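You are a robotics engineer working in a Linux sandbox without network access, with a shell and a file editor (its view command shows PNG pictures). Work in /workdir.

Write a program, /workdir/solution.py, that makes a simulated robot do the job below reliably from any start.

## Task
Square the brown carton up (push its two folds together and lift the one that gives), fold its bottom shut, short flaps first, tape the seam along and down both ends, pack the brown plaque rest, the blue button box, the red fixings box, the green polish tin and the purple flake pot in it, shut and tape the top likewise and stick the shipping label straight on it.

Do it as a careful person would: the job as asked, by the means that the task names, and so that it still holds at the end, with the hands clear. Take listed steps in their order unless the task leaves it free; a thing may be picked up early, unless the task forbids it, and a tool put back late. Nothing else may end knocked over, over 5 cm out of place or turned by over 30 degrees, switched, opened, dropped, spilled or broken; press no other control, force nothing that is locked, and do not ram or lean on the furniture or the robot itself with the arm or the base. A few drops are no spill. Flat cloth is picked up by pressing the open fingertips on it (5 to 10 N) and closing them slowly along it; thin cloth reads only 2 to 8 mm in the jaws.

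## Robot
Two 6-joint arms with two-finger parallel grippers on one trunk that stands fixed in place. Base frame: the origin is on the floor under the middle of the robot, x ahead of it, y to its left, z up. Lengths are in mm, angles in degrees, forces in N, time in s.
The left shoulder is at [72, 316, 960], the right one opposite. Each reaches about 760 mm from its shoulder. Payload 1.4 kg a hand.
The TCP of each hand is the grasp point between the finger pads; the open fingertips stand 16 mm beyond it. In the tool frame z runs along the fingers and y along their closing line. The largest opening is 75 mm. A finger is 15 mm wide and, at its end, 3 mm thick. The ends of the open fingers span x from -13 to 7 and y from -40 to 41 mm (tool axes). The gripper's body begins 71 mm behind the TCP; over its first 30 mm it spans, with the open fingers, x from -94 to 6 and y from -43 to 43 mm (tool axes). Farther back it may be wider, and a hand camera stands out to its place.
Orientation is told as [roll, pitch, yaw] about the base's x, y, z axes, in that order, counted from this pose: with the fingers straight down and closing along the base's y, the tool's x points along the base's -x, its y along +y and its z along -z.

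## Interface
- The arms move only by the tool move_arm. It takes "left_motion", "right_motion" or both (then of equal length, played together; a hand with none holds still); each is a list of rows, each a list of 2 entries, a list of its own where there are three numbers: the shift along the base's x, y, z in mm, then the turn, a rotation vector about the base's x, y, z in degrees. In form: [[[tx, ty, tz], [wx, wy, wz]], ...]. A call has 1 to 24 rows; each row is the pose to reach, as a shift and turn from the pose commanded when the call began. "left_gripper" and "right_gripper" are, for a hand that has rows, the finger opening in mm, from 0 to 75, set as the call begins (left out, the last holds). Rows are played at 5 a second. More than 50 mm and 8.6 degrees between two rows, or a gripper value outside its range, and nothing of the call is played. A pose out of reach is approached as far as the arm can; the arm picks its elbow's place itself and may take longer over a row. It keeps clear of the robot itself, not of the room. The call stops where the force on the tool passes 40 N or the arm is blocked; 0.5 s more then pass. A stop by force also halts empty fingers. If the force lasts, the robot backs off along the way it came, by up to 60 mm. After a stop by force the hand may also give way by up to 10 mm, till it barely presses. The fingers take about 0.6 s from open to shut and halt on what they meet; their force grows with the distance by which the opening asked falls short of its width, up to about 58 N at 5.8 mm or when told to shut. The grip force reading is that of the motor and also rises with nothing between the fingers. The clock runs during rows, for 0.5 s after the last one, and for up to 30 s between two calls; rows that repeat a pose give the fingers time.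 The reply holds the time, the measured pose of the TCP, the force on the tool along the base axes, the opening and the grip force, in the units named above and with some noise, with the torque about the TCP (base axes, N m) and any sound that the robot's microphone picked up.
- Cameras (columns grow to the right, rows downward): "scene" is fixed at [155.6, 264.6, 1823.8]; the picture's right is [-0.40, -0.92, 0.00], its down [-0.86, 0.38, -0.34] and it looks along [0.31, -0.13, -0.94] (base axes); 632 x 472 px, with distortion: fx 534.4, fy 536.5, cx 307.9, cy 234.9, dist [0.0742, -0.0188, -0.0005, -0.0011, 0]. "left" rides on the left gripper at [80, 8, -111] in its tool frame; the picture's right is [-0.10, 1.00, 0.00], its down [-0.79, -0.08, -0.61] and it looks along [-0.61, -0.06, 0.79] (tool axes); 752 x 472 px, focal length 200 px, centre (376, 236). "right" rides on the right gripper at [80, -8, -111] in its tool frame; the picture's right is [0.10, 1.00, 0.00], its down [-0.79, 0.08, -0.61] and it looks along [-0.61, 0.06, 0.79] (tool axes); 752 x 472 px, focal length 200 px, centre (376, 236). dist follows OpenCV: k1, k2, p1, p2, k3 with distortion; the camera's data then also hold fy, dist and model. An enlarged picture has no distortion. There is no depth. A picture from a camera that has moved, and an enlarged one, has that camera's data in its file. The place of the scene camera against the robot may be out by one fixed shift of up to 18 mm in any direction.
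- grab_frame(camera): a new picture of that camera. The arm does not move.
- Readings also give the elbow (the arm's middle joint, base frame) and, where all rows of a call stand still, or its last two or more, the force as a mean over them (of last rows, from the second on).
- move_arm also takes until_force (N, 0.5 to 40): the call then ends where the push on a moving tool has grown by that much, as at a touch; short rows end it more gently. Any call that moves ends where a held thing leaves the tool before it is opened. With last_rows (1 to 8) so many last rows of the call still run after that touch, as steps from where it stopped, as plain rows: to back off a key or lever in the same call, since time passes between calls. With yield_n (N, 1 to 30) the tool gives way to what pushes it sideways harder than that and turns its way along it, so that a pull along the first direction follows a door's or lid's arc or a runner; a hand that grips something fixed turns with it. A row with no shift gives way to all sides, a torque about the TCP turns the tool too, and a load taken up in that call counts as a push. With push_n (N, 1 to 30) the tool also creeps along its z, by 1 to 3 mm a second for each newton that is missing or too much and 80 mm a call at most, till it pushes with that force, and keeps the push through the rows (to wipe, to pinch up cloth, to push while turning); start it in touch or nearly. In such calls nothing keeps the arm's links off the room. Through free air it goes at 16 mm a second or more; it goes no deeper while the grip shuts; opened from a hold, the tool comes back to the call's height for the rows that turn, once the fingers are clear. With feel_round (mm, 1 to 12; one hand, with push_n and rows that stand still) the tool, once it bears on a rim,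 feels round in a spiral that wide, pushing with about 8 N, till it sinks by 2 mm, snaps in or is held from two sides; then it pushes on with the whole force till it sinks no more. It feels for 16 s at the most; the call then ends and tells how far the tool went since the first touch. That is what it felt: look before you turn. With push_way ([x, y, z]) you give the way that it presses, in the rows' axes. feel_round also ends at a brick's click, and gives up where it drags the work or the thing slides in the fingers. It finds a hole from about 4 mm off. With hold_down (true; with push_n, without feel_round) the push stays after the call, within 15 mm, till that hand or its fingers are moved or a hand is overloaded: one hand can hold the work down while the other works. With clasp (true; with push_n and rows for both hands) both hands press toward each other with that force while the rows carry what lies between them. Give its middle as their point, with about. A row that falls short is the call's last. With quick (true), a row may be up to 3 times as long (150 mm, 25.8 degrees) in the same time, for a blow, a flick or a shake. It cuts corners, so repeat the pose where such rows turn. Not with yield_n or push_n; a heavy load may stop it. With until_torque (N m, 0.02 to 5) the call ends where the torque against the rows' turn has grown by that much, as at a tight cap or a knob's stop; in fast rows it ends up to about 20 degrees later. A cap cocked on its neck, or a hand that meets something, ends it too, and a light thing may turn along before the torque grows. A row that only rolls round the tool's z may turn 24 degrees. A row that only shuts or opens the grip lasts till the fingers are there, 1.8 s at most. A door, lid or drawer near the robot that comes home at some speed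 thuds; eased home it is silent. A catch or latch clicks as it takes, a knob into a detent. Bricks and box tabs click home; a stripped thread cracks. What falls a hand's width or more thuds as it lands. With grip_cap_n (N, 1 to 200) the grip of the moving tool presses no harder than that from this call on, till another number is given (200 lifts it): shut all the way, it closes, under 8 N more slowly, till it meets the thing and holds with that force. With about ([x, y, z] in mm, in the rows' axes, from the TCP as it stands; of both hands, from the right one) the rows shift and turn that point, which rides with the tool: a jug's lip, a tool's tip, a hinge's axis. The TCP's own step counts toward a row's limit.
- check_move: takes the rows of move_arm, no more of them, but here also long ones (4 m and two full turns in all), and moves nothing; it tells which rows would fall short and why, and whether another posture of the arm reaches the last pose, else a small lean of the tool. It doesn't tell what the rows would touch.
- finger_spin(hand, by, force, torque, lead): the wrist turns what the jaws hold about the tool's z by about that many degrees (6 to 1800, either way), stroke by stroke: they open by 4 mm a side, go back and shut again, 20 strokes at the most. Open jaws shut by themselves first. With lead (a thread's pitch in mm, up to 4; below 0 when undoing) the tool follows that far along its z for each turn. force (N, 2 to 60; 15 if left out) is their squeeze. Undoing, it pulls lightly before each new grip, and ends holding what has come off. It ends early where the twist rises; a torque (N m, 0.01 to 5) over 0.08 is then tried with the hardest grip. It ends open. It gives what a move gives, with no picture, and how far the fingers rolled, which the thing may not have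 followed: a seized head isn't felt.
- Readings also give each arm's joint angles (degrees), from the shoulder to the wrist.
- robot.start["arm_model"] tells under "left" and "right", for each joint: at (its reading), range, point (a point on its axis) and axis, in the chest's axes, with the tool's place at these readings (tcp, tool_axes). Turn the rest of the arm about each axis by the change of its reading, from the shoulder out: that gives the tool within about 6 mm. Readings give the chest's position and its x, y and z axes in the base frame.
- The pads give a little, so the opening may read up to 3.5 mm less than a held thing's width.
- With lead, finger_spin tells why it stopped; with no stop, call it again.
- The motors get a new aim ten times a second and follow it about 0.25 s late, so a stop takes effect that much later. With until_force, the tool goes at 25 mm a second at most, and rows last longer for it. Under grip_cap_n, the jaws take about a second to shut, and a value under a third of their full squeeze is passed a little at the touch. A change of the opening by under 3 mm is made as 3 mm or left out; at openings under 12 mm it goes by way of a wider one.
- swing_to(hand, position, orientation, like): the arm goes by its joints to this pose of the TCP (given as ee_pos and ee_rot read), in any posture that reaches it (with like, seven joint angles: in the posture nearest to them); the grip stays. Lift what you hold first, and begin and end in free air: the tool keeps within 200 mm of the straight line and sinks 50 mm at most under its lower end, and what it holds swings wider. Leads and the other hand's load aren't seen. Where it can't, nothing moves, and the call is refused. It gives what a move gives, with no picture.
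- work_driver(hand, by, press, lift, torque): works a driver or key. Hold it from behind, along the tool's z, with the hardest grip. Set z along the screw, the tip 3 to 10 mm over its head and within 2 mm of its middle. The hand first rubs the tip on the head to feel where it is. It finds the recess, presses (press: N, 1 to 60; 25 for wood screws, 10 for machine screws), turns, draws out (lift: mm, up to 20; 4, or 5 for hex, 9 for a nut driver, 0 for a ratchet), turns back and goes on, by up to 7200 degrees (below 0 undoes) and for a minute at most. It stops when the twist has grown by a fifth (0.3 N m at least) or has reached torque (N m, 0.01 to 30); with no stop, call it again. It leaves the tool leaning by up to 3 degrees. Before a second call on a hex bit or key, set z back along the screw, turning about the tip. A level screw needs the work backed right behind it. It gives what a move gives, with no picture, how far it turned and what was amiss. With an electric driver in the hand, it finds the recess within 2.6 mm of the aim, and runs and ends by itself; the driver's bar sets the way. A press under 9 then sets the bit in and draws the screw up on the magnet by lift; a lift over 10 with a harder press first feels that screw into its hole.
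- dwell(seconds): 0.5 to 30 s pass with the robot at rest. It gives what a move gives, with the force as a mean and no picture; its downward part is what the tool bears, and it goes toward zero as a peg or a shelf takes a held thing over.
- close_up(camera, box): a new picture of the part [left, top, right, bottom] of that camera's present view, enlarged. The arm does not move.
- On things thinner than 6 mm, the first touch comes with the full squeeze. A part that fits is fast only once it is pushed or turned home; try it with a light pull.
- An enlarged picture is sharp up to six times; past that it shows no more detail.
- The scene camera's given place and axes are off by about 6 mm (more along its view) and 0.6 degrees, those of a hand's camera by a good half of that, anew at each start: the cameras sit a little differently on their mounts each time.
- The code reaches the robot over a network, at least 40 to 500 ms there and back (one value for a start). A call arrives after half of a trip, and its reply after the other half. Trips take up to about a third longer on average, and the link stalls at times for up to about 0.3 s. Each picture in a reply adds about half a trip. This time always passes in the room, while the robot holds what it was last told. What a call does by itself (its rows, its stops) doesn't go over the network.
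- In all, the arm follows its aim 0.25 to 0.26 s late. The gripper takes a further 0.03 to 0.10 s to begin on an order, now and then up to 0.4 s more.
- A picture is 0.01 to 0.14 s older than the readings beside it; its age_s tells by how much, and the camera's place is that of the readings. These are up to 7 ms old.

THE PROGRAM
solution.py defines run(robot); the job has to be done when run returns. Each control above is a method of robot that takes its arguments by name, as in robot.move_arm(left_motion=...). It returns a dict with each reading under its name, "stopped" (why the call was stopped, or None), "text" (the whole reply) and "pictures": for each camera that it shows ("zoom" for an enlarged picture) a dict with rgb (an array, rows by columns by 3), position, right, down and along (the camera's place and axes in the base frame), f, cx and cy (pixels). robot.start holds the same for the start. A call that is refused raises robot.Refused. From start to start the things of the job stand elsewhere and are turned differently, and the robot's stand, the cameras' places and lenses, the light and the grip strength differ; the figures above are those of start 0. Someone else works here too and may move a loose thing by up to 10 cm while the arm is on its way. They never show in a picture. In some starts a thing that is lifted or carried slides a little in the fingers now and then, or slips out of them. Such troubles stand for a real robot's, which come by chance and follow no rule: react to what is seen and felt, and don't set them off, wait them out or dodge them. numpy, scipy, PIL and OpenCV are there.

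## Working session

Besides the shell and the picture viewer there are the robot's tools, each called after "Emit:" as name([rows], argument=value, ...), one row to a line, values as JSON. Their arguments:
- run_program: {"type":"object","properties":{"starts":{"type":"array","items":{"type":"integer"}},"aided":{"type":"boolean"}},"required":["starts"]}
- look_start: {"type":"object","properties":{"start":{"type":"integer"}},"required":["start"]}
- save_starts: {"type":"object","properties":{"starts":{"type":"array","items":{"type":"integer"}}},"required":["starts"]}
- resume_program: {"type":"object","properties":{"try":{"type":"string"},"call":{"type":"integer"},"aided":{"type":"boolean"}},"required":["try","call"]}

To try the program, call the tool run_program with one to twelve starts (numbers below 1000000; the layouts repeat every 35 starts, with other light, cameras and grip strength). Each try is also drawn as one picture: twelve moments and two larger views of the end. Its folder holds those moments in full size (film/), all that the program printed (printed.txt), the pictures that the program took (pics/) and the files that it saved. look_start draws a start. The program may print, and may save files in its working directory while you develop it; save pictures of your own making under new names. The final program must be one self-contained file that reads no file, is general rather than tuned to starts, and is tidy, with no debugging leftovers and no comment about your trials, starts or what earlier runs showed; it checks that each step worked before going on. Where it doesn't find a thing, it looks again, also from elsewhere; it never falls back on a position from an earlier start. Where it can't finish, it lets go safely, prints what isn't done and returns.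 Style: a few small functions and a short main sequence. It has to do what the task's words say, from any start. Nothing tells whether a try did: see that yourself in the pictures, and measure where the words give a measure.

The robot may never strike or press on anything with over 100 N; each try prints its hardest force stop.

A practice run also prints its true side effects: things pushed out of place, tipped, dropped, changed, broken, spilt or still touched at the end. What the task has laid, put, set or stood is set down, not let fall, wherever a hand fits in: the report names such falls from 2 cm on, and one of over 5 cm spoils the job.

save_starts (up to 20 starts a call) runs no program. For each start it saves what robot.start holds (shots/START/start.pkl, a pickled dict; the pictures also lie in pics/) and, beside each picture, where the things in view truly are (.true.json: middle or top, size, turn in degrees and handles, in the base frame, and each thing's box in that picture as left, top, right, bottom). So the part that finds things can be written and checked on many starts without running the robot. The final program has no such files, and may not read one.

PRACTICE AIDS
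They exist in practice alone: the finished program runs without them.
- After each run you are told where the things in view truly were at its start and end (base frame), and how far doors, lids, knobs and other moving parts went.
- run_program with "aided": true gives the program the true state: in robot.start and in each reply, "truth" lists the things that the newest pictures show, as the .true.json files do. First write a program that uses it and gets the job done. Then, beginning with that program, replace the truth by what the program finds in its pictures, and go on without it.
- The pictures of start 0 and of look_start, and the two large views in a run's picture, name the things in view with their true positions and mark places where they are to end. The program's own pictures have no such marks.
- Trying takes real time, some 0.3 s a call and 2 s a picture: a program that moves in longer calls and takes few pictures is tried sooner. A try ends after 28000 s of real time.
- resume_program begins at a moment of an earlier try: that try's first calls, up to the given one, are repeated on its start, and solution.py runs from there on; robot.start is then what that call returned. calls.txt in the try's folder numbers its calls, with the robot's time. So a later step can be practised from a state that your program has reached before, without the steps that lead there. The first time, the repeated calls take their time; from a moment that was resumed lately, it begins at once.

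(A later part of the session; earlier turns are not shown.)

```bash
cd /workdir/dev; wc -l src/*; cat src/1_core.py
```

```text
  382 src/1_core.py
  140 src/2_calib.py
  182 src/3_vision.py
  331 src/4_steps.py
  147 src/5_pack.py
    9 src/9_main.py
 1191 total
"""Erects, tapes, packs and labels a carton with two light arms.

Units are mm, degrees and N. Places are in the base frame, with heights counted from the table top.
"""
from collections import namedtuple
from contextlib import contextmanager

import cv2
import numpy as np
from scipy.optimize import least_squares
from scipy.sparse import coo_matrix
from scipy.sparse.csgraph import connected_components
from scipy.spatial.transform import Rotation

X, Y, Z = np.eye(3)
ZERO = np.zeros(3)
SIDE = {"left": 1, "right": -1}
DOWN = np.diag([-1.0, 1.0, -1.0])
TIP, TIP_EDGE = 16 * Z, 16 * Z + 7 * X
MOST_ROWS = 24


class Failed(Exception):
    """A step did not work."""


class Stopped(Failed):
    """An arm ran into something."""


# ---------------------------------------------------------------- geometry

def vec(*values):
    return np.array(values, float)


def unit(v):
    return v / np.linalg.norm(v, axis=-1, keepdims=True)


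def cos(angle):
    return np.cos(np.radians(angle))


def sin(angle):
    return np.sin(np.radians(angle))


def turn(rotation_vector):
    return Rotation.from_rotvec(rotation_vector, degrees=True).as_matrix()


def turn_of(matrix):
    return Rotation.from_matrix(matrix).as_rotvec(degrees=True)


def wrap(angle, period=360):
    return (angle + period / 2) % period - period / 2


class Place(namedtuple("Place", "x y yaw")):
    """Where a thing stands on the table."""

    @property
    def axes(self):
        return turn(self.yaw * Z)

    def at(self, x=0, y=0, z=0):
        return vec(self.x, self.y, 0) + self.axes @ vec(x, y, z)

    def moved(self, x=0, y=0, yaw=0):
        return Place(*self.at(x, y)[:2], self.yaw + yaw)

    def aim(self, point, axes, force=ZERO, at=TIP):
        return Aim(self.at(*point), self.axes @ axes, self.axes @ force, at)

    def near(self, other, distance, angle=180):
        return np.linalg.norm(self.at() - other.at()) <= distance and abs(wrap(self.yaw - other.yaw)) <= angle


# ---------------------------------------------------------------- arm model

WRIST_TO_TCP = vec(44, 0, 166.3)
SHOULDER, UPPER_ARM, FOREARM, WRIST, ELBOW_BEND = 20, 264, 252.25, 74, 13.765
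JOINT_LOW, JOINT_HIGH = vec(-146, -86, 25, -86, 5, -116), vec(171, 116, 173, 86, 175, 116)
JOINT_ROOM = vec(2, 2, 19, 3, 4, 3), vec(2, 2, 2, 3, 4, 3)
JOINT_STIFFNESS = vec(110, 110, 110, 17, 17, 14) * np.radians(1000)

# The tool's point `at` is to be at `point` and to push there with `force`.
Aim = namedtuple("Aim", "point axes force at", defaults=(ZERO, TIP))


def pointing(yaw=0, tilt=0, lean=0):
    """Tool axes: the fingers tilt from straight down toward `yaw`, and lean to the left of that."""
    return turn(yaw * Z) @ turn(lean * X) @ turn(-tilt * Y) @ DOWN


def chain(hand, q):
    """TCP, tool axes, and a point and the direction of each joint's axis."""
    s = SIDE[hand]
    out = vec(cos(q[0]), -s * sin(q[0]), 0)
    across = vec(-out[1], out[0], 0)
    pitch = q[1] + q[2] + q[3]
    links = [vec(60, 300 * s, 960), SHOULDER * out]
    for length, angle in ((UPPER_ARM, q[1]), (FOREARM, q[1] + q[2] - ELBOW_BEND), (WRIST, pitch), (0, 0)):
        links.append(length * (out * sin(angle) + Z * cos(angle)))
    points = np.cumsum(links, axis=0)
    normal, ahead = out * cos(pitch) - Z * sin(pitch), out * sin(pitch) + Z * cos(pitch)
    z = ahead * sin(q[4]) - s * across * cos(q[4])
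    y = across * sin(q[4]) + s * ahead * cos(q[4])
    c, r = cos(q[5]), -s * sin(q[5])
    tool = np.column_stack([c * normal + r * y, c * y - r * normal, z])
    return points[-1] + tool @ WRIST_TO_TCP, tool, points, np.array([-s * Z, across, across, across, -s * normal, -s * z])


def forward(hand, q):
    return chain(hand, q)[:2]


def inverse(hand, tcp, tool):
    s = SIDE[hand]
    wrist = tcp - tool @ WRIST_TO_TCP - vec(60, 300 * s, 960)
    azimuth = np.degrees(np.arctan2(wrist[1], wrist[0]))
    pitch, lean, roll = Rotation.from_matrix(turn(-azimuth * Z) @ tool).as_euler("YXZ", degrees=True)
    pitch = wrap(pitch - 150) + 150
    out, up = np.hypot(*wrist[:2]) - SHOULDER - WRIST * sin(pitch), wrist[2] - WRIST * cos(pitch)
    elbow = (out ** 2 + up ** 2 - UPPER_ARM ** 2 - FOREARM ** 2) / (2 * UPPER_ARM * FOREARM)
    elbow = np.degrees(np.arccos(np.clip(elbow, -1, 1)))
    lift = np.degrees(np.arctan2(out, up) - np.arctan2(FOREARM * sin(elbow), UPPER_ARM + FOREARM * cos(elbow)))
    elbow += ELBOW_BEND
    return vec(-s * azimuth, lift, elbow, pitch - lift - elbow, 90 - s * lean, -s * roll)


def torques(hand, q, force, at):
    tcp, tool, points, directions = chain(hand, q)
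    return (np.cross(tcp + tool @ at - points, force) * directions).sum(1)


def sag(hand, q):
    """Play and bending of the joints under the hand's weight."""
    lever = torques(hand, q, -Z, vec(-44, 0, -130))
    return vec(0, 0, 0, .2, .3, 0) * np.tanh(lever / 15) + vec(0, .3, .2, 0, 0, 0) * lever / 300


# ---------------------------------------------------------------- cameras

class View:
    """A picture with its camera's data."""
    joints, opening = None, 0

    def __init__(self, camera, picture):
        self.camera, self.rgb = camera, np.asarray(picture["rgb"], np.uint8)
        self.focal = vec(picture["f"], picture.get("fy", picture["f"]))
        self.centre = vec(picture["cx"], picture["cy"]) - .5
        self.lens = vec(*picture.get("dist", [0] * 5))
        self.size = vec(*self.rgb.shape[1::-1])
        self.eye = vec(*picture["position"])
        self.axes = Rotation.from_matrix(np.column_stack([picture[k] for k in ("right", "down", "along")])).as_matrix()

    def pixels(self, points):
        d = (points - self.eye) @ self.axes
        depth = np.maximum(d[..., 2], 1e-3)
        x, y = d[..., 0] / depth, d[..., 1] / depth
        if self.lens.any():
            k1, k2, p1, p2, k3 = self.lens
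            r = np.minimum(x * x + y * y, 1.5)
            gain = 1 + r * (k1 + r * (k2 + r * k3))
            x, y = x * gain + 2 * p1 * x * y + p2 * (r + 2 * x * x), y * gain + 2 * p2 * x * y + p1 * (r + 2 * y * y)
        return np.clip(np.stack([x, y], -1) * self.focal + self.centre, -1e4, 1e4).astype(np.float32)

    def shows(self, pixels):
        """Which pixels lie in the picture and are not hidden by the camera's own hand."""
        u, v = pixels[..., 0], pixels[..., 1]
        shown = (u >= 1) & (v >= 1) & (u <= self.size[0] - 2) & (v <= self.size[1] - 2)
        if self.camera in SIDE:
            x, y = (u - self.centre[0]) / self.focal[0], (v - self.centre[1]) / self.focal[1]
            shown &= (y < -.15) | (abs(x) > .17 + self.opening / 290 + .7 * y)
        return shown


def sample(image, pixels):
    return cv2.remap(image, pixels, None, cv2.INTER_LINEAR, borderMode=cv2.BORDER_REPLICATE)


# ---------------------------------------------------------------- the robot, with its errors taken out

class Rig:
    def __init__(self, robot):
        self.robot, self.reply, self.heard = robot, robot.start, ""
        self.table = 740 * Z
        self.errors = {"left": np.zeros(12), "right": np.zeros(12), "scene": np.zeros(6)}
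        self.load = {hand: (0, ZERO) for hand in SIDE}
        self.wide = {camera: View(camera, picture) for camera, picture in robot.start["pictures"].items()}
        self.mount = {}
        for hand in SIDE:
            tcp, tool = self.read_pose(hand)
            self.mount[hand] = tool.T @ (self.wide[hand].eye - tcp), tool.T @ self.wide[hand].axes
        self.joints, self.sent, self.aim, self.adrift = {}, {}, {}, set()
        self.take_over(SIDE)

    def call(self, control, **arguments):
        try:
            reply = getattr(self.robot, control)(**arguments)
        except self.robot.Refused as refusal:
            raise Stopped(f"{control} was refused: {refusal}")
        if "left_ee_pos" in reply:
            self.reply = reply
        self.heard += " ".join(line for line in reply.get("text", "").split("\n") if "heard" in line)
        return reply

    def read_pose(self, hand):
        tool = Rotation.from_euler("xyz", self.reply[hand + "_ee_rot"], degrees=True).as_matrix() @ DOWN
        return vec(*self.reply[hand + "_ee_pos"]), tool

    def read_joints(self, hand):
        return np.delete(self.reply[hand + "_joint angles"], 2)

    def width(self, hand):
        return self.reply[hand + "_width"]

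    def true_pose(self, hand, q):
        tcp, tool = forward(hand, q + self.errors[hand][:6] + sag(hand, q))
        return tcp - self.table, tool

    def where(self, hand, at=TIP):
        tcp, tool = self.true_pose(hand, self.read_joints(hand))
        return tcp + tool @ at

    def posture(self, hand, q):
        tcp, tool = self.true_pose(hand, q)
        return Aim(tcp + tool @ TIP, tool)

    def take_over(self, hands):
        """Goes on from where the arms are."""
        for hand in hands:
            self.joints[hand], self.sent[hand] = self.read_joints(hand), self.read_pose(hand)
            self.aim[hand] = self.posture(hand, self.joints[hand])
            self.adrift.add(hand)

    def room(self, hand, aim):
        """How far the joints stay from their limits at this aim."""
        q = inverse(hand, aim.point + self.table - aim.axes @ aim.at, aim.axes) - self.errors[hand][:6]
        return min((q - JOINT_LOW - JOINT_ROOM[0]).min(), (JOINT_HIGH - JOINT_ROOM[1] - q).min())

    def solve(self, hand, aim):
        """The joint command for an aim. Out of reach, the tool leans and the point is kept."""
        point, offset = aim.point + self.table, self.errors[hand][:6]
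        low, high = JOINT_LOW + JOINT_ROOM[0] + offset, JOINT_HIGH - JOINT_ROOM[1] + offset

        def miss(q):
            tcp, tool = forward(hand, q)
            return np.r_[tcp + tool @ aim.at - point, .3 * turn_of(tool @ aim.axes.T)]

        q = inverse(hand, point - aim.axes @ aim.at, aim.axes)
        if (q < low).any() or (q > high).any():
            q = least_squares(miss, np.clip(q, low + 1, high - 1), bounds=(low, high), ftol=1e-4).x
        weight, middle = self.load[hand]
        give = (torques(hand, q, aim.force, aim.at) + torques(hand, q, weight * Z, middle)) / JOINT_STIFFNESS
        return np.clip(q - offset - sag(hand, q) + give, JOINT_LOW, JOINT_HIGH)

    def play(self, paths, grip=None, rest=0, **options):
        """Runs through lists of joint commands, of one length for both hands."""
        rows = {hand: [] for hand in paths}
        for goals in zip(*paths.values()):
            count = 1
            while True:
                leg = {hand: [forward(hand, q) for q in np.linspace(self.joints[hand], goal, count + 1)]
                       for hand, goal in zip(paths, goals)}
                longest = max(stride(a, b, 44, 8) for poses in leg.values() for a, b in zip(poses, poses[1:]))
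                if longest <= 1:
                    break
                count = int(np.ceil(count * longest))
            for hand, goal in zip(paths, goals):
                rows[hand] += leg[hand][1:]
                self.joints[hand] = goal
        rows = {hand: poses + poses[-1:] * rest for hand, poses in rows.items()}
        for first in range(0, max(map(len, rows.values())), MOST_ROWS):
            arguments = dict(options)
            for hand in rows:
                (tcp, tool), part = self.sent[hand], rows[hand][first:first + MOST_ROWS]
                arguments[hand + "_motion"] = [[(p - tcp).tolist(), turn_of(r @ tool.T).tolist()] for p, r in part]
                if grip is not None and first == 0:
                    arguments[hand + "_gripper"] = float(grip)
                self.sent[hand] = part[-1]
            self.check(rows, self.call("move_arm", **arguments))

    def check(self, hands, reply):
        if reply["stopped"] or "out of reach" in reply["text"]:
            self.take_over(hands)
            raise Stopped(reply["stopped"] or "a pose is out of reach")

    def move(self, left=(), right=(), step=40, **options):
        """Moves along straight lines through each hand's aims, by at most `step` a row."""
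        ways = {hand: way for hand, way in zip(SIDE, (left, right)) if way}
        paths = {hand: [] for hand in ways}
        for i in range(max(map(len, ways.values()))):
            legs = {}
            for hand, way in ways.items():
                old, new = self.aim[hand], way[min(i, len(way) - 1)]
                legs[hand] = old._replace(point=old.point + old.axes @ (new.at - old.at)), new
                self.aim[hand] = new
            count = max(1, int(np.ceil(max(stride(*leg, step, 7) for leg in legs.values()))))
            for hand, leg in legs.items():
                paths[hand] += [self.solve(hand, between(*leg, (k + 1) / count)) for k in range(count)]
        self.play(paths, **options)

    def both(self, aim, stages, **options):
        """Moves both hands through aim(hand, *stage)."""
        self.move(*([aim(hand, *stage) for stage in stages] for hand in SIDE), **options)

    def swing(self, grip=None, rest=0, **aims):
        """Goes through free air by the joints."""
        self.aim.update(aims)
        self.play({hand: [self.solve(hand, aim)] for hand, aim in aims.items()}, grip, rest)
        for hand in sorted(self.adrift.intersection(aims)):
            self.settle(hand)

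    def grip(self, hand, opening, force=200):
        self.move(**{hand: [self.aim[hand]]}, grip=opening, grip_cap_n=force, rest=4)
        return self.width(hand)

    def wait(self, seconds):
        self.call("dwell", seconds=seconds)

    def shifted(self, hand, *shifts):
        return [self.aim[hand]._replace(point=self.aim[hand].point + shift, force=ZERO) for shift in shifts]

    def settle(self, hand):
        """After a stop, makes the commanded pose known again by an absolute move on the spot."""
        self.adrift.remove(hand)
        tcp, tool = self.sent[hand] = forward(hand, self.joints[hand])
        angles = Rotation.from_matrix(tool @ DOWN).as_euler("xyz", degrees=True)
        self.check([hand], self.call("swing_to", hand=hand, position=tcp.tolist(), orientation=angles.tolist(),
                                     like=np.insert(self.joints[hand], 2, 0).tolist()))

    @contextmanager
    def backing_off(self):
        """Where an arm is stopped, both hands draw back, so that the step can be tried again."""
        try:
            yield
        except Stopped as stop:
            print(f"Backing off: {stop}")
            self.draw_back()

    def draw_back(self):
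        for hand in SIDE:
            back = -50 * self.aim[hand].axes[:, 2]
            self.move(**{hand: self.shifted(hand, back, back + max(200 - self.aim[hand].point[2], 0) * Z)})

    def camera_pose(self, camera, q, errors):
        if camera == "scene":
            return self.wide[camera].eye + errors[:3] - self.table, turn(errors[3:]) @ self.wide[camera].axes
        tcp, tool = forward(camera, q + errors[:6] + sag(camera, q))
        eye, frame = self.mount[camera]
        return tcp + tool @ (eye + errors[6:9]) - self.table, tool @ turn(errors[9:]) @ frame

    def look(self, camera, points=None):
        """A new picture, enlarged to the part that holds these points."""
        q = self.read_joints(camera) if camera in SIDE else None
        eye, frame = self.camera_pose(camera, q, self.errors[camera])
        if points is None:
            view = View(camera, self.call("grab_frame", camera=camera)["pictures"][camera])
        else:
            wide, d = self.wide[camera], (points - eye) @ frame
            pixels = np.clip(d[:, :2] / np.maximum(d[:, 2:], 1) * wide.focal + wide.centre, 0, wide.size)
            half = wide.size * np.clip((np.ptp(pixels, axis=0) / wide.size).max(), 1 / 6, .98) / 2
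            middle = np.clip((pixels.min(0) + pixels.max(0)) / 2, half, wide.size - half)
            box = np.r_[middle - half, middle + half].astype(int).tolist()
            view = View(camera, self.call("close_up", camera=camera, box=box)["pictures"]["zoom"])
        view.eye, view.axes, view.joints, view.opening = eye, frame, q, self.reply.get(camera + "_width", 0)
        return view


def stride(a, b, distance, angle):
    return max(np.linalg.norm(b[0] - a[0]) / distance, np.linalg.norm(turn_of(b[1] @ a[1].T)) / angle)


def between(a, b, share):
    return Aim(a.point + share * (b.point - a.point), turn(share * turn_of(b.axes @ a.axes.T)) @ a.axes,
               a.force + share * (b.force - a.force), b.at)
```

```bash
cd /workdir/dev; cat src/2_calib.py src/3_vision.py
```

```text
# ---------------------------------------------------------------- self-calibration

SURVEY = [(-25, 35, 70, 65, 55, 5), (-15, -15, 135, 25, 75, -90), (15, 15, 100, 60, 75, -95),
          (35, 15, 110, 55, 130, -105), (30, -15, 135, 10, 120, -100), (35, -10, 75, 60, 105, -95),
          (5, 20, 75, 75, 70, 35), (15, 35, 70, 70, 105, 80), (5, 25, 100, 55, 40, 95), (0, 15, 130, -25, 40, 100)]
ARM_ERRORS = [2, .3, .3, 3, 3, 3] + [3] * 3 + [.3] * 3
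SCENE_ERRORS = [15] * 3 + [1] * 3
FEATURE_PLANES = [(vec(800, 650, 17), -X, 1300, 620), (vec(870, 400, 310), -unit(vec(.53, 0, 1)), 900, 420)]


def features(view, corner, down, width, height):
    """SIFT features of the view as redrawn on a plane: place on it, descriptor, and ray in the camera."""
    pixels = view.pixels(corner - np.arange(width)[None, :, None] * Y + np.arange(height)[:, None, None] * down)
    grey = sample(cv2.cvtColor(view.rgb, cv2.COLOR_RGB2GRAY), pixels)
    a, b = np.gradient(pixels[::4, ::4], 4, axis=(0, 1))
    sharp = abs(a[..., 0] * b[..., 1] - a[..., 1] * b[..., 0]) > .2 * np.sqrt((a * a + b * b).sum(-1))
    mask = cv2.erode(np.uint8(sharp & view.shows(pixels[::4, ::4])), np.ones((5, 5)))
    sift = cv2.SIFT_create(contrastThreshold=.015, edgeThreshold=8)
    found = sift.detect(grey, cv2.resize(mask, (width, height)))
    keys = {(round(k.pt[0]), round(k.pt[1])): k for k in found if 2.5 < k.size < 16}.values()
    if len(keys) < 3:
        return None
    for key in keys:
        key.angle = 0
    keys, descriptors = sift.compute(grey, list(keys))
    spots = np.array([key.pt for key in keys]) - .25
    return spots, descriptors, unit((corner - spots[:, :1] * Y + spots[:, 1:] * down - view.eye) @ view.axes)


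def distances(a, b):
    return np.sqrt(np.maximum((a * a).sum(1)[:, None] + (b * b).sum(1) - 2 * a @ b.T, 0))


def matches(a, b):
    """Pairs of features that look alike and whose neighbours moved alike."""
    unlike = np.where(distances(a[0], b[0]) < 110, distances(a[1], b[1]), 1e4)
    partner, ranked = unlike.argmin(1), np.sort(unlike, axis=1)
    mutual = unlike.argmin(0)[partner] == np.arange(len(partner))
    own = np.flatnonzero(mutual & (ranked[:, 0] < np.minimum(.6 * ranked[:, 1], 200)))
    shift, apart = a[0][own] - b[0][partner[own]], distances(a[0][own], a[0][own])
    own = own[((distances(shift, shift) < 1.5 + .08 * apart) & (apart < 90)).sum(1) >= 3]
    return np.column_stack([own, partner[own]])


def sightings(views):
    """For features seen three times or more: index of the view, index of the feature, ray."""
    seen_in, rays, pairs = [], [], [np.zeros((0, 2), int)]
    for plane in FEATURE_PLANES:
        earlier = []
        for i, view in enumerate(views):
            found = features(view, *plane)
            if found:
                pairs += [matches(found, other) + (len(rays), first) for first, other in earlier]
                earlier.append((len(rays), found))
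                rays += list(found[2])
                seen_in += [i] * len(found[2])
    pairs = np.concatenate(pairs)
    if len(pairs) < 100:
        raise Failed("the cameras show too little to calibrate the arms")
    feature = connected_components(coo_matrix((np.ones(len(pairs)), pairs.T), (len(rays),) * 2), directed=False)[1]
    keep = np.bincount(feature)[feature] >= 3
    return np.array(seen_in)[keep], np.unique(feature[keep], return_inverse=True)[1], np.array(rays)[keep]


def sums(index, values):
    total = np.zeros((index.max() + 1,) + values.shape[1:])
    np.add.at(total, index, values)
    return total


def across(directions):
    return np.eye(3) - directions[:, :, None] * directions[:, None, :]


def triangulate(feature, eyes, rays, weight, tolerance):
    """Points nearest to their rays, with a robust weight for each ray."""
    for _ in range(3):
        pull = across(rays) * weight[:, None, None]
        points = np.linalg.solve(sums(feature, pull) + 1e-9 * np.eye(3), sums(feature, pull @ eyes[..., None]))[..., 0]
        reach = np.maximum(np.linalg.norm(points[feature] - eyes, axis=1), 100)
        miss = 1000 * np.linalg.norm(unit(points[feature] - eyes) - rays, axis=1)
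        weight = (1000 / reach / (1 + (miss / tolerance) ** 2)) ** 2
    return points, weight, reach, miss


def adjust(rig, views):
    """Bundle adjustment of joint offsets and camera mounts. Gives the well-seen feature points."""
    seen_in, feature, rays = sightings(views)
    spread = vec(*ARM_ERRORS * 2, *SCENE_ERRORS, *[.1] * 6 * len(views))
    columns = {"left": np.arange(12), "right": np.arange(12, 24), "scene": np.arange(24, 30)}
    state, weight = np.zeros(len(spread)), np.ones(len(rays))
    for tolerance in (40, 20, 10, 10, 5, 5, 3, 3, 3, 2, 2, 2):
        poses, slopes = [], np.zeros((len(views), 6, len(state)))
        for i, view in enumerate(views):
            shared, own = columns[view.camera], np.arange(6) + 30 + 6 * i
            errors = state[shared]
            errors[:6] += state[own] * (view.camera in SIDE)
            poses.append(rig.camera_pose(view.camera, view.joints, errors))
            for column, nudge in zip(shared, np.eye(len(shared)) / 100):
                eye, frame = rig.camera_pose(view.camera, view.joints, errors + nudge)
                slopes[i, :, column] = 100 * np.r_[eye - poses[i][0], np.radians(turn_of(frame @ poses[i][1].T))]
            slopes[i][:, own] = slopes[i][:, shared[:6]] * (view.camera in SIDE)
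        eyes, frames = (np.array(part)[seen_in] for part in zip(*poses))
        directions = (frames @ rays[..., None])[..., 0]
        points, weight, reach, miss = triangulate(feature, eyes, directions, weight, tolerance)
        towards = unit(points[feature] - eyes)
        by_point, root = across(towards), np.sqrt(weight)[:, None, None]
        by_pose = np.concatenate([-by_point, np.cross(np.eye(3), directions[:, None]) * reach[:, None, None]], 2)
        system = root * np.concatenate([by_pose @ slopes[seen_in], ((towards - directions) * reach[:, None])[..., None]], 2)
        stiffness = sums(feature, by_point * root ** 2) + 1e-9 * np.eye(3)
        system -= root * by_point @ np.linalg.solve(stiffness, sums(feature, root * by_point @ system))[feature]
        system = system.reshape(-1, len(state) + 1)
        normal = system.T @ system
        state -= np.linalg.solve(normal[:-1, :-1] + np.diag(spread ** -2), normal[:-1, -1] + state / spread ** 2)
    if np.median(miss) > 5:
        raise Failed("the pictures do not agree with the arms' readings")
    rig.errors = {camera: state[index] for camera, index in columns.items()}
    return points[np.linalg.inv(stiffness)[:, 2, 2] < 1]


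def survey(rig):
    """Pictures of the table from many postures of both arms."""
    views = []
    for q in SURVEY:
        rig.swing(grip=0, rest=2, **{hand: rig.posture(hand, vec(*q)) for hand in SIDE})
        views += [rig.look(hand) for hand in SIDE]
    stand_back(rig)
    views += [rig.look(camera) for camera in ("left", "right", "scene")]
    return views + [rig.look("scene", np.array([(x, y + side, 0) for x in (300, 750) for side in (-200, 200)]))
                    for y in (-380, 0, 380)]


def watching(hand, y=0):
    return Aim(vec(330, y + 270 * SIDE[hand], 370), pointing(-52 * SIDE[hand], 43))


def stand_back(rig, y=0):
    rig.swing(rest=1, **{hand: watching(hand, y) for hand in SIDE})


# ---------------------------------------------------------------- shapes: lists of (corners, colour)

def rectangle(length, width, z, x=0, y=0, colour=None):
    return vec(x, y, z) + vec((1, 1, 0), (-1, 1, 0), (-1, -1, 0), (1, -1, 0)) * (length / 2, width / 2, 0), colour


def disc(length, width, z, x=0, y=0, colour=None):
    return vec(*[(x + length / 2 * cos(a), y + width / 2 * sin(a), z) for a in range(0, 360, 15)]), colour


def line(*ends):
    return vec(*ends), None


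LENGTH, WIDTH, DEPTH, FLAP, CARD, TAPE = 240, 170, 101, 85, 3.5, 48
BOARD, GUN_HEIGHT, LABEL_HEIGHT = 15, 44, 90
OPEN, SHUT = (0, 0), (90, 90)
WHITE, DARK, RED, ORANGE = (238, 234, 230), (75, 72, 72), (215, 60, 45), (205, 120, 45)

FLAT_CARTON = [rectangle(271, 410, 11), line((50, 35, 13), (135, 35, 13)), line((-50, 35, 13), (-135, 35, 13))]
TABLE_EDGE = [line(-550 * Y, 550 * Y)]
PACKING_BOARD, ORDER_BOARD = [rectangle(340, 280, BOARD, colour=DARK)], [rectangle(200, 320, BOARD)]
GUN = [disc(108, 108, 68, 39, 10, ORANGE), disc(108, 108, 20, 39, 10), disc(74, 74, 71, 39, 10, RED),
       disc(24, 24, 69, 142, -47), rectangle(121, 21, 58, -92.5, -18, RED), rectangle(121, 21, 30, -92.5, -18)]

Item = namedtuple("Item", "name outline length width height top side")
ITEMS = [Item("brown plaque rest", rectangle, 130, 42, 24, (125, 85, 60), (90, 55, 40)),
         Item("blue button box", rectangle, 100, 56, 28, (75, 98, 140), (45, 62, 95)),
         Item("red fixings box", rectangle, 62, 42, 30, (235, 85, 70), (165, 45, 35)),
         Item("green polish tin", disc, 52, 52, 22, (70, 170, 105), None),
         Item("purple flake pot", disc, 43, 43, 38, WHITE, (85, 60, 115))]


def item_shape(item, floor=BOARD):
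    return [item.outline(item.length, item.width, floor + z, colour=colour)
            for z, colour in ((item.height, item.top), (0, item.side))]


def label_shape(height):
    return [rectangle(114, 76, height, colour=WHITE)]


def standing(floor, upper=OPEN, shear=90):
    """The carton with its length along y and its walls from `floor` up; `upper` holds the short and long flaps' folds."""
    short, long = (WIDTH + CARD) / 2 * vec(sin(shear), -cos(shear), 0), (LENGTH + CARD) / 2 * Y
    ring = vec(short + long, long - short, -short - long, short - long) + (floor + DEPTH) * Z
    faces = []
    for *ends, fold, drop in zip(ring, np.roll(ring, -1, 0), upper * 2, (3, 0) * 2):
        a, b = vec(*ends) - drop * Z
        flap = FLAP * (np.cross(Z, unit(b - a)) * sin(fold) + Z * cos(fold))
        cut = CARD * unit(np.cross(flap, b - a))
        faces += [(vec(a, b, b + way, a + way) + start, None) for start, way in ((0, -a[2] * Z), (0, flap), (flap - cut / 2, cut))]
    return faces


def taped(floor):
    return standing(floor, SHUT) + [rectangle(TAPE, LENGTH + 2 * CARD, floor + DEPTH + CARD)]


def lying(faces, middle, shear=90):
    """The standing carton, tipped toward the robot; the height `middle` comes to x = 0."""
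    return [((corners - middle * Z) @ turn(90 * Y) + (WIDTH / 2 * sin(shear) + CARD) * Z - WIDTH / 2 * cos(shear) * Y, None)
            for corners, _ in faces]


# ---------------------------------------------------------------- finding things

def overhead(views, height, middle=(480, 0), reach=(400, 720), size=2):
    """The median of all views, redrawn from straight above for things of this height."""
    rows, columns = (np.arange(-r, r + size, size) for r in reach)
    grid = np.stack(np.broadcast_arrays(middle[0] - rows[:, None], middle[1] - columns, height), -1)
    layers, count = [], 0
    for view in views:
        pixels = view.pixels(grid)
        shown = view.shows(pixels)[..., None]
        layers.append(np.where(shown, sample(view.rgb, pixels), 255))
        count = count + shown
    rgb = np.take_along_axis(np.sort(layers, axis=0), count[None] // 2, axis=0)[0]
    return View("overhead", dict(rgb=rgb, position=(*middle, height + 1e5), right=-Y, down=-X, along=-Z,
                                 f=1e5 / size, cx=len(columns) / 2, cy=len(rows) / 2))


def blurred(image, sigma):
    return cv2.GaussianBlur(image, (0, 0), max(sigma, .7))


def edge_field(rgb):
    """Direction (as a doubled angle) and local distinctness of edges."""
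    tones = blurred(np.sqrt(np.float32(rgb)), 1)
    down, right = np.gradient(tones - .6 * tones.mean(2, keepdims=True), axis=(0, 1))
    energy = (right ** 2 + down ** 2).sum(2)
    field = np.dstack([(right ** 2 - down ** 2).sum(2), 2 * (right * down).sum(2)])
    return field / (blurred(energy, 3) + 4 * np.median(energy) + 1e-4)[..., None]


def hue(rgb):
    total = np.sum(rgb, -1, keepdims=True, dtype=np.float32) + 30
    return np.concatenate([np.float32(rgb) / total, .15 * np.log(total)], -1)


def unhidden(points, eye, faces):
    seen, rays = np.ones(len(points), bool), unit(eye - points)
    for corners, _ in faces:
        if len(corners) > 2:
            sides = unit(np.roll(corners, -1, 0) - corners)
            normal = unit(np.cross(sides[0], sides[1]))
            reach = (corners[0] - points) @ normal / (rays @ normal + 1e-9)
            inset = np.cross(sides, (points + rays * reach[:, None])[:, None] - corners) @ normal
            seen &= (reach < 2) | (inset.min(1) < 2)
    return seen


def evidence(view, faces, place, grain):
    """What the view should show of a shape near this place: (points, their tangents or None, map to read them in)."""
    eye = (view.eye - place.at()) @ place.axes
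    blur = .6 * grain * view.focal[0] / np.linalg.norm(eye - faces[0][0].mean(0))
    sides = {tuple(np.round(a + b, 2)): (a, b - a) for corners, _ in faces for a, b in zip(corners, np.roll(corners, -1, 0))}.values()
    spacing = sum(np.linalg.norm(side) for _, side in sides) / (150 if grain > 4 else 500)
    points, tangents = np.swapaxes([(a + side * (i + .5) / n, unit(side)) for a, side in sides
                                    for n in [1 + int(np.linalg.norm(side) / spacing)] for i in range(n)], 0, 1)
    seen = unhidden(points, eye, faces)
    yield points[seen], tangents[seen], blurred(edge_field(view.rgb), blur) * max(1, blur / 1.5)
    for corners, colour in faces:
        if colour:
            rim = np.r_[corners, (corners + np.roll(corners, 1, 0)) / 2] if len(corners) == 4 else corners[::2]
            points = np.concatenate([rim + share * (rim.mean(0) - rim) for share in (.15, .3, .6)])
            alike = np.exp(-((hue(view.rgb) - hue(colour)) ** 2).sum(2) / .09 ** 2)
            yield points[unhidden(points, eye, faces)], None, blurred(alike, blur)


def search(views, faces, guess, reach, twist, grain):
    """The best of the places on a grid round the guess, and how well the views bear it out."""
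    radius = max(np.hypot(*corners[:, :2].T).max() for corners, _ in faces)
    xs, ys, yaws = (np.linspace(-r, r, 1 + 2 * int(np.ceil(r / step)))
                    for r, step in ((reach, grain), (reach, grain), (twist, np.degrees(1.3 * grain / radius))))
    shifts = np.stack(np.meshgrid(xs, ys, 0), -1).reshape(-1, 1, 3) + guess.at()
    totals, counts = np.zeros((2, len(yaws), len(shifts))), np.ones((2, len(yaws), len(shifts)))
    for view in views:
        for points, tangents, chart in evidence(view, faces, guess, grain):
            for i, yaw in enumerate(yaws if len(points) else []):
                frame = turn((guess.yaw + yaw) * Z).T
                pixels = view.pixels(points @ frame + shifts)
                values, shown = sample(chart, pixels), view.shows(pixels)
                if tangents is not None:
                    u, v = unit(view.pixels((points + tangents) @ frame + guess.at()) - pixels[len(shifts) // 2] + 1e-6).T
                    values = values[..., 0] * (v * v - u * u) - values[..., 1] * 2 * u * v
                totals[int(tangents is None), i] += (values * shown).sum(1)
                counts[int(tangents is None), i] += shown.sum(1)
    scores = (totals / counts.max((1, 2), keepdims=True)).sum(0)
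    i, k = np.unravel_index(scores.argmax(), scores.shape)
    return Place(*shifts[k, 0, :2], guess.yaw + yaws[i]), scores[i, k]


def fit(views, faces, guess, reach, twist):
    """Where the shape lies, within `reach` and `twist` of the guess, and how sure that is."""
    radius = max(np.hypot(*corners[:, :2].T).max() for corners, _ in faces)
    for grain in (7, 2.3, .7):
        guess, score = search(views, faces, guess, reach, twist, grain)
        reach, twist = 1.3 * grain, min(twist, np.degrees(1.7 * grain / radius))
    return guess, score


def best_fit(views, shapes, guess, reach, twist):
    """Of a thing's possible shapes by state: the state that the views show, the place, and how sure that is."""
    return max(((state, *fit(views, faces, guess, reach, twist)) for state, faces in shapes.items()), key=lambda f: f[2])


def locate(rig, name, shapes, guess, hands=SIDE, reach=115, twist=15):
    """Looks for a thing near the guess, then more widely and from elsewhere. Gives its state and its place."""
    faces = sum(shapes.values(), [])
    corners = np.concatenate([corners for corners, _ in faces]) @ guess.axes.T + guess.at()
    for shift in (vec(-30, 0, 50), vec(70, 0, 20), None):
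        region = np.concatenate([corners + .7 * reach * way for way in (X, -X, Y, -Y)])
        state, place, score = best_fit([rig.look(camera, region) for camera in ("scene", *hands)], shapes, guess, reach, twist)
        if score > (.8 if any(colour for _, colour in faces) else .4):
            return state, place
        if shift is not None:
            rig.move(**{hand: rig.shifted(hand, shift) for hand in hands}, rest=1)
            reach, twist = reach + 60, min(2.5 * twist, 90)
    raise Failed(f"the {name} is not to be seen")
```

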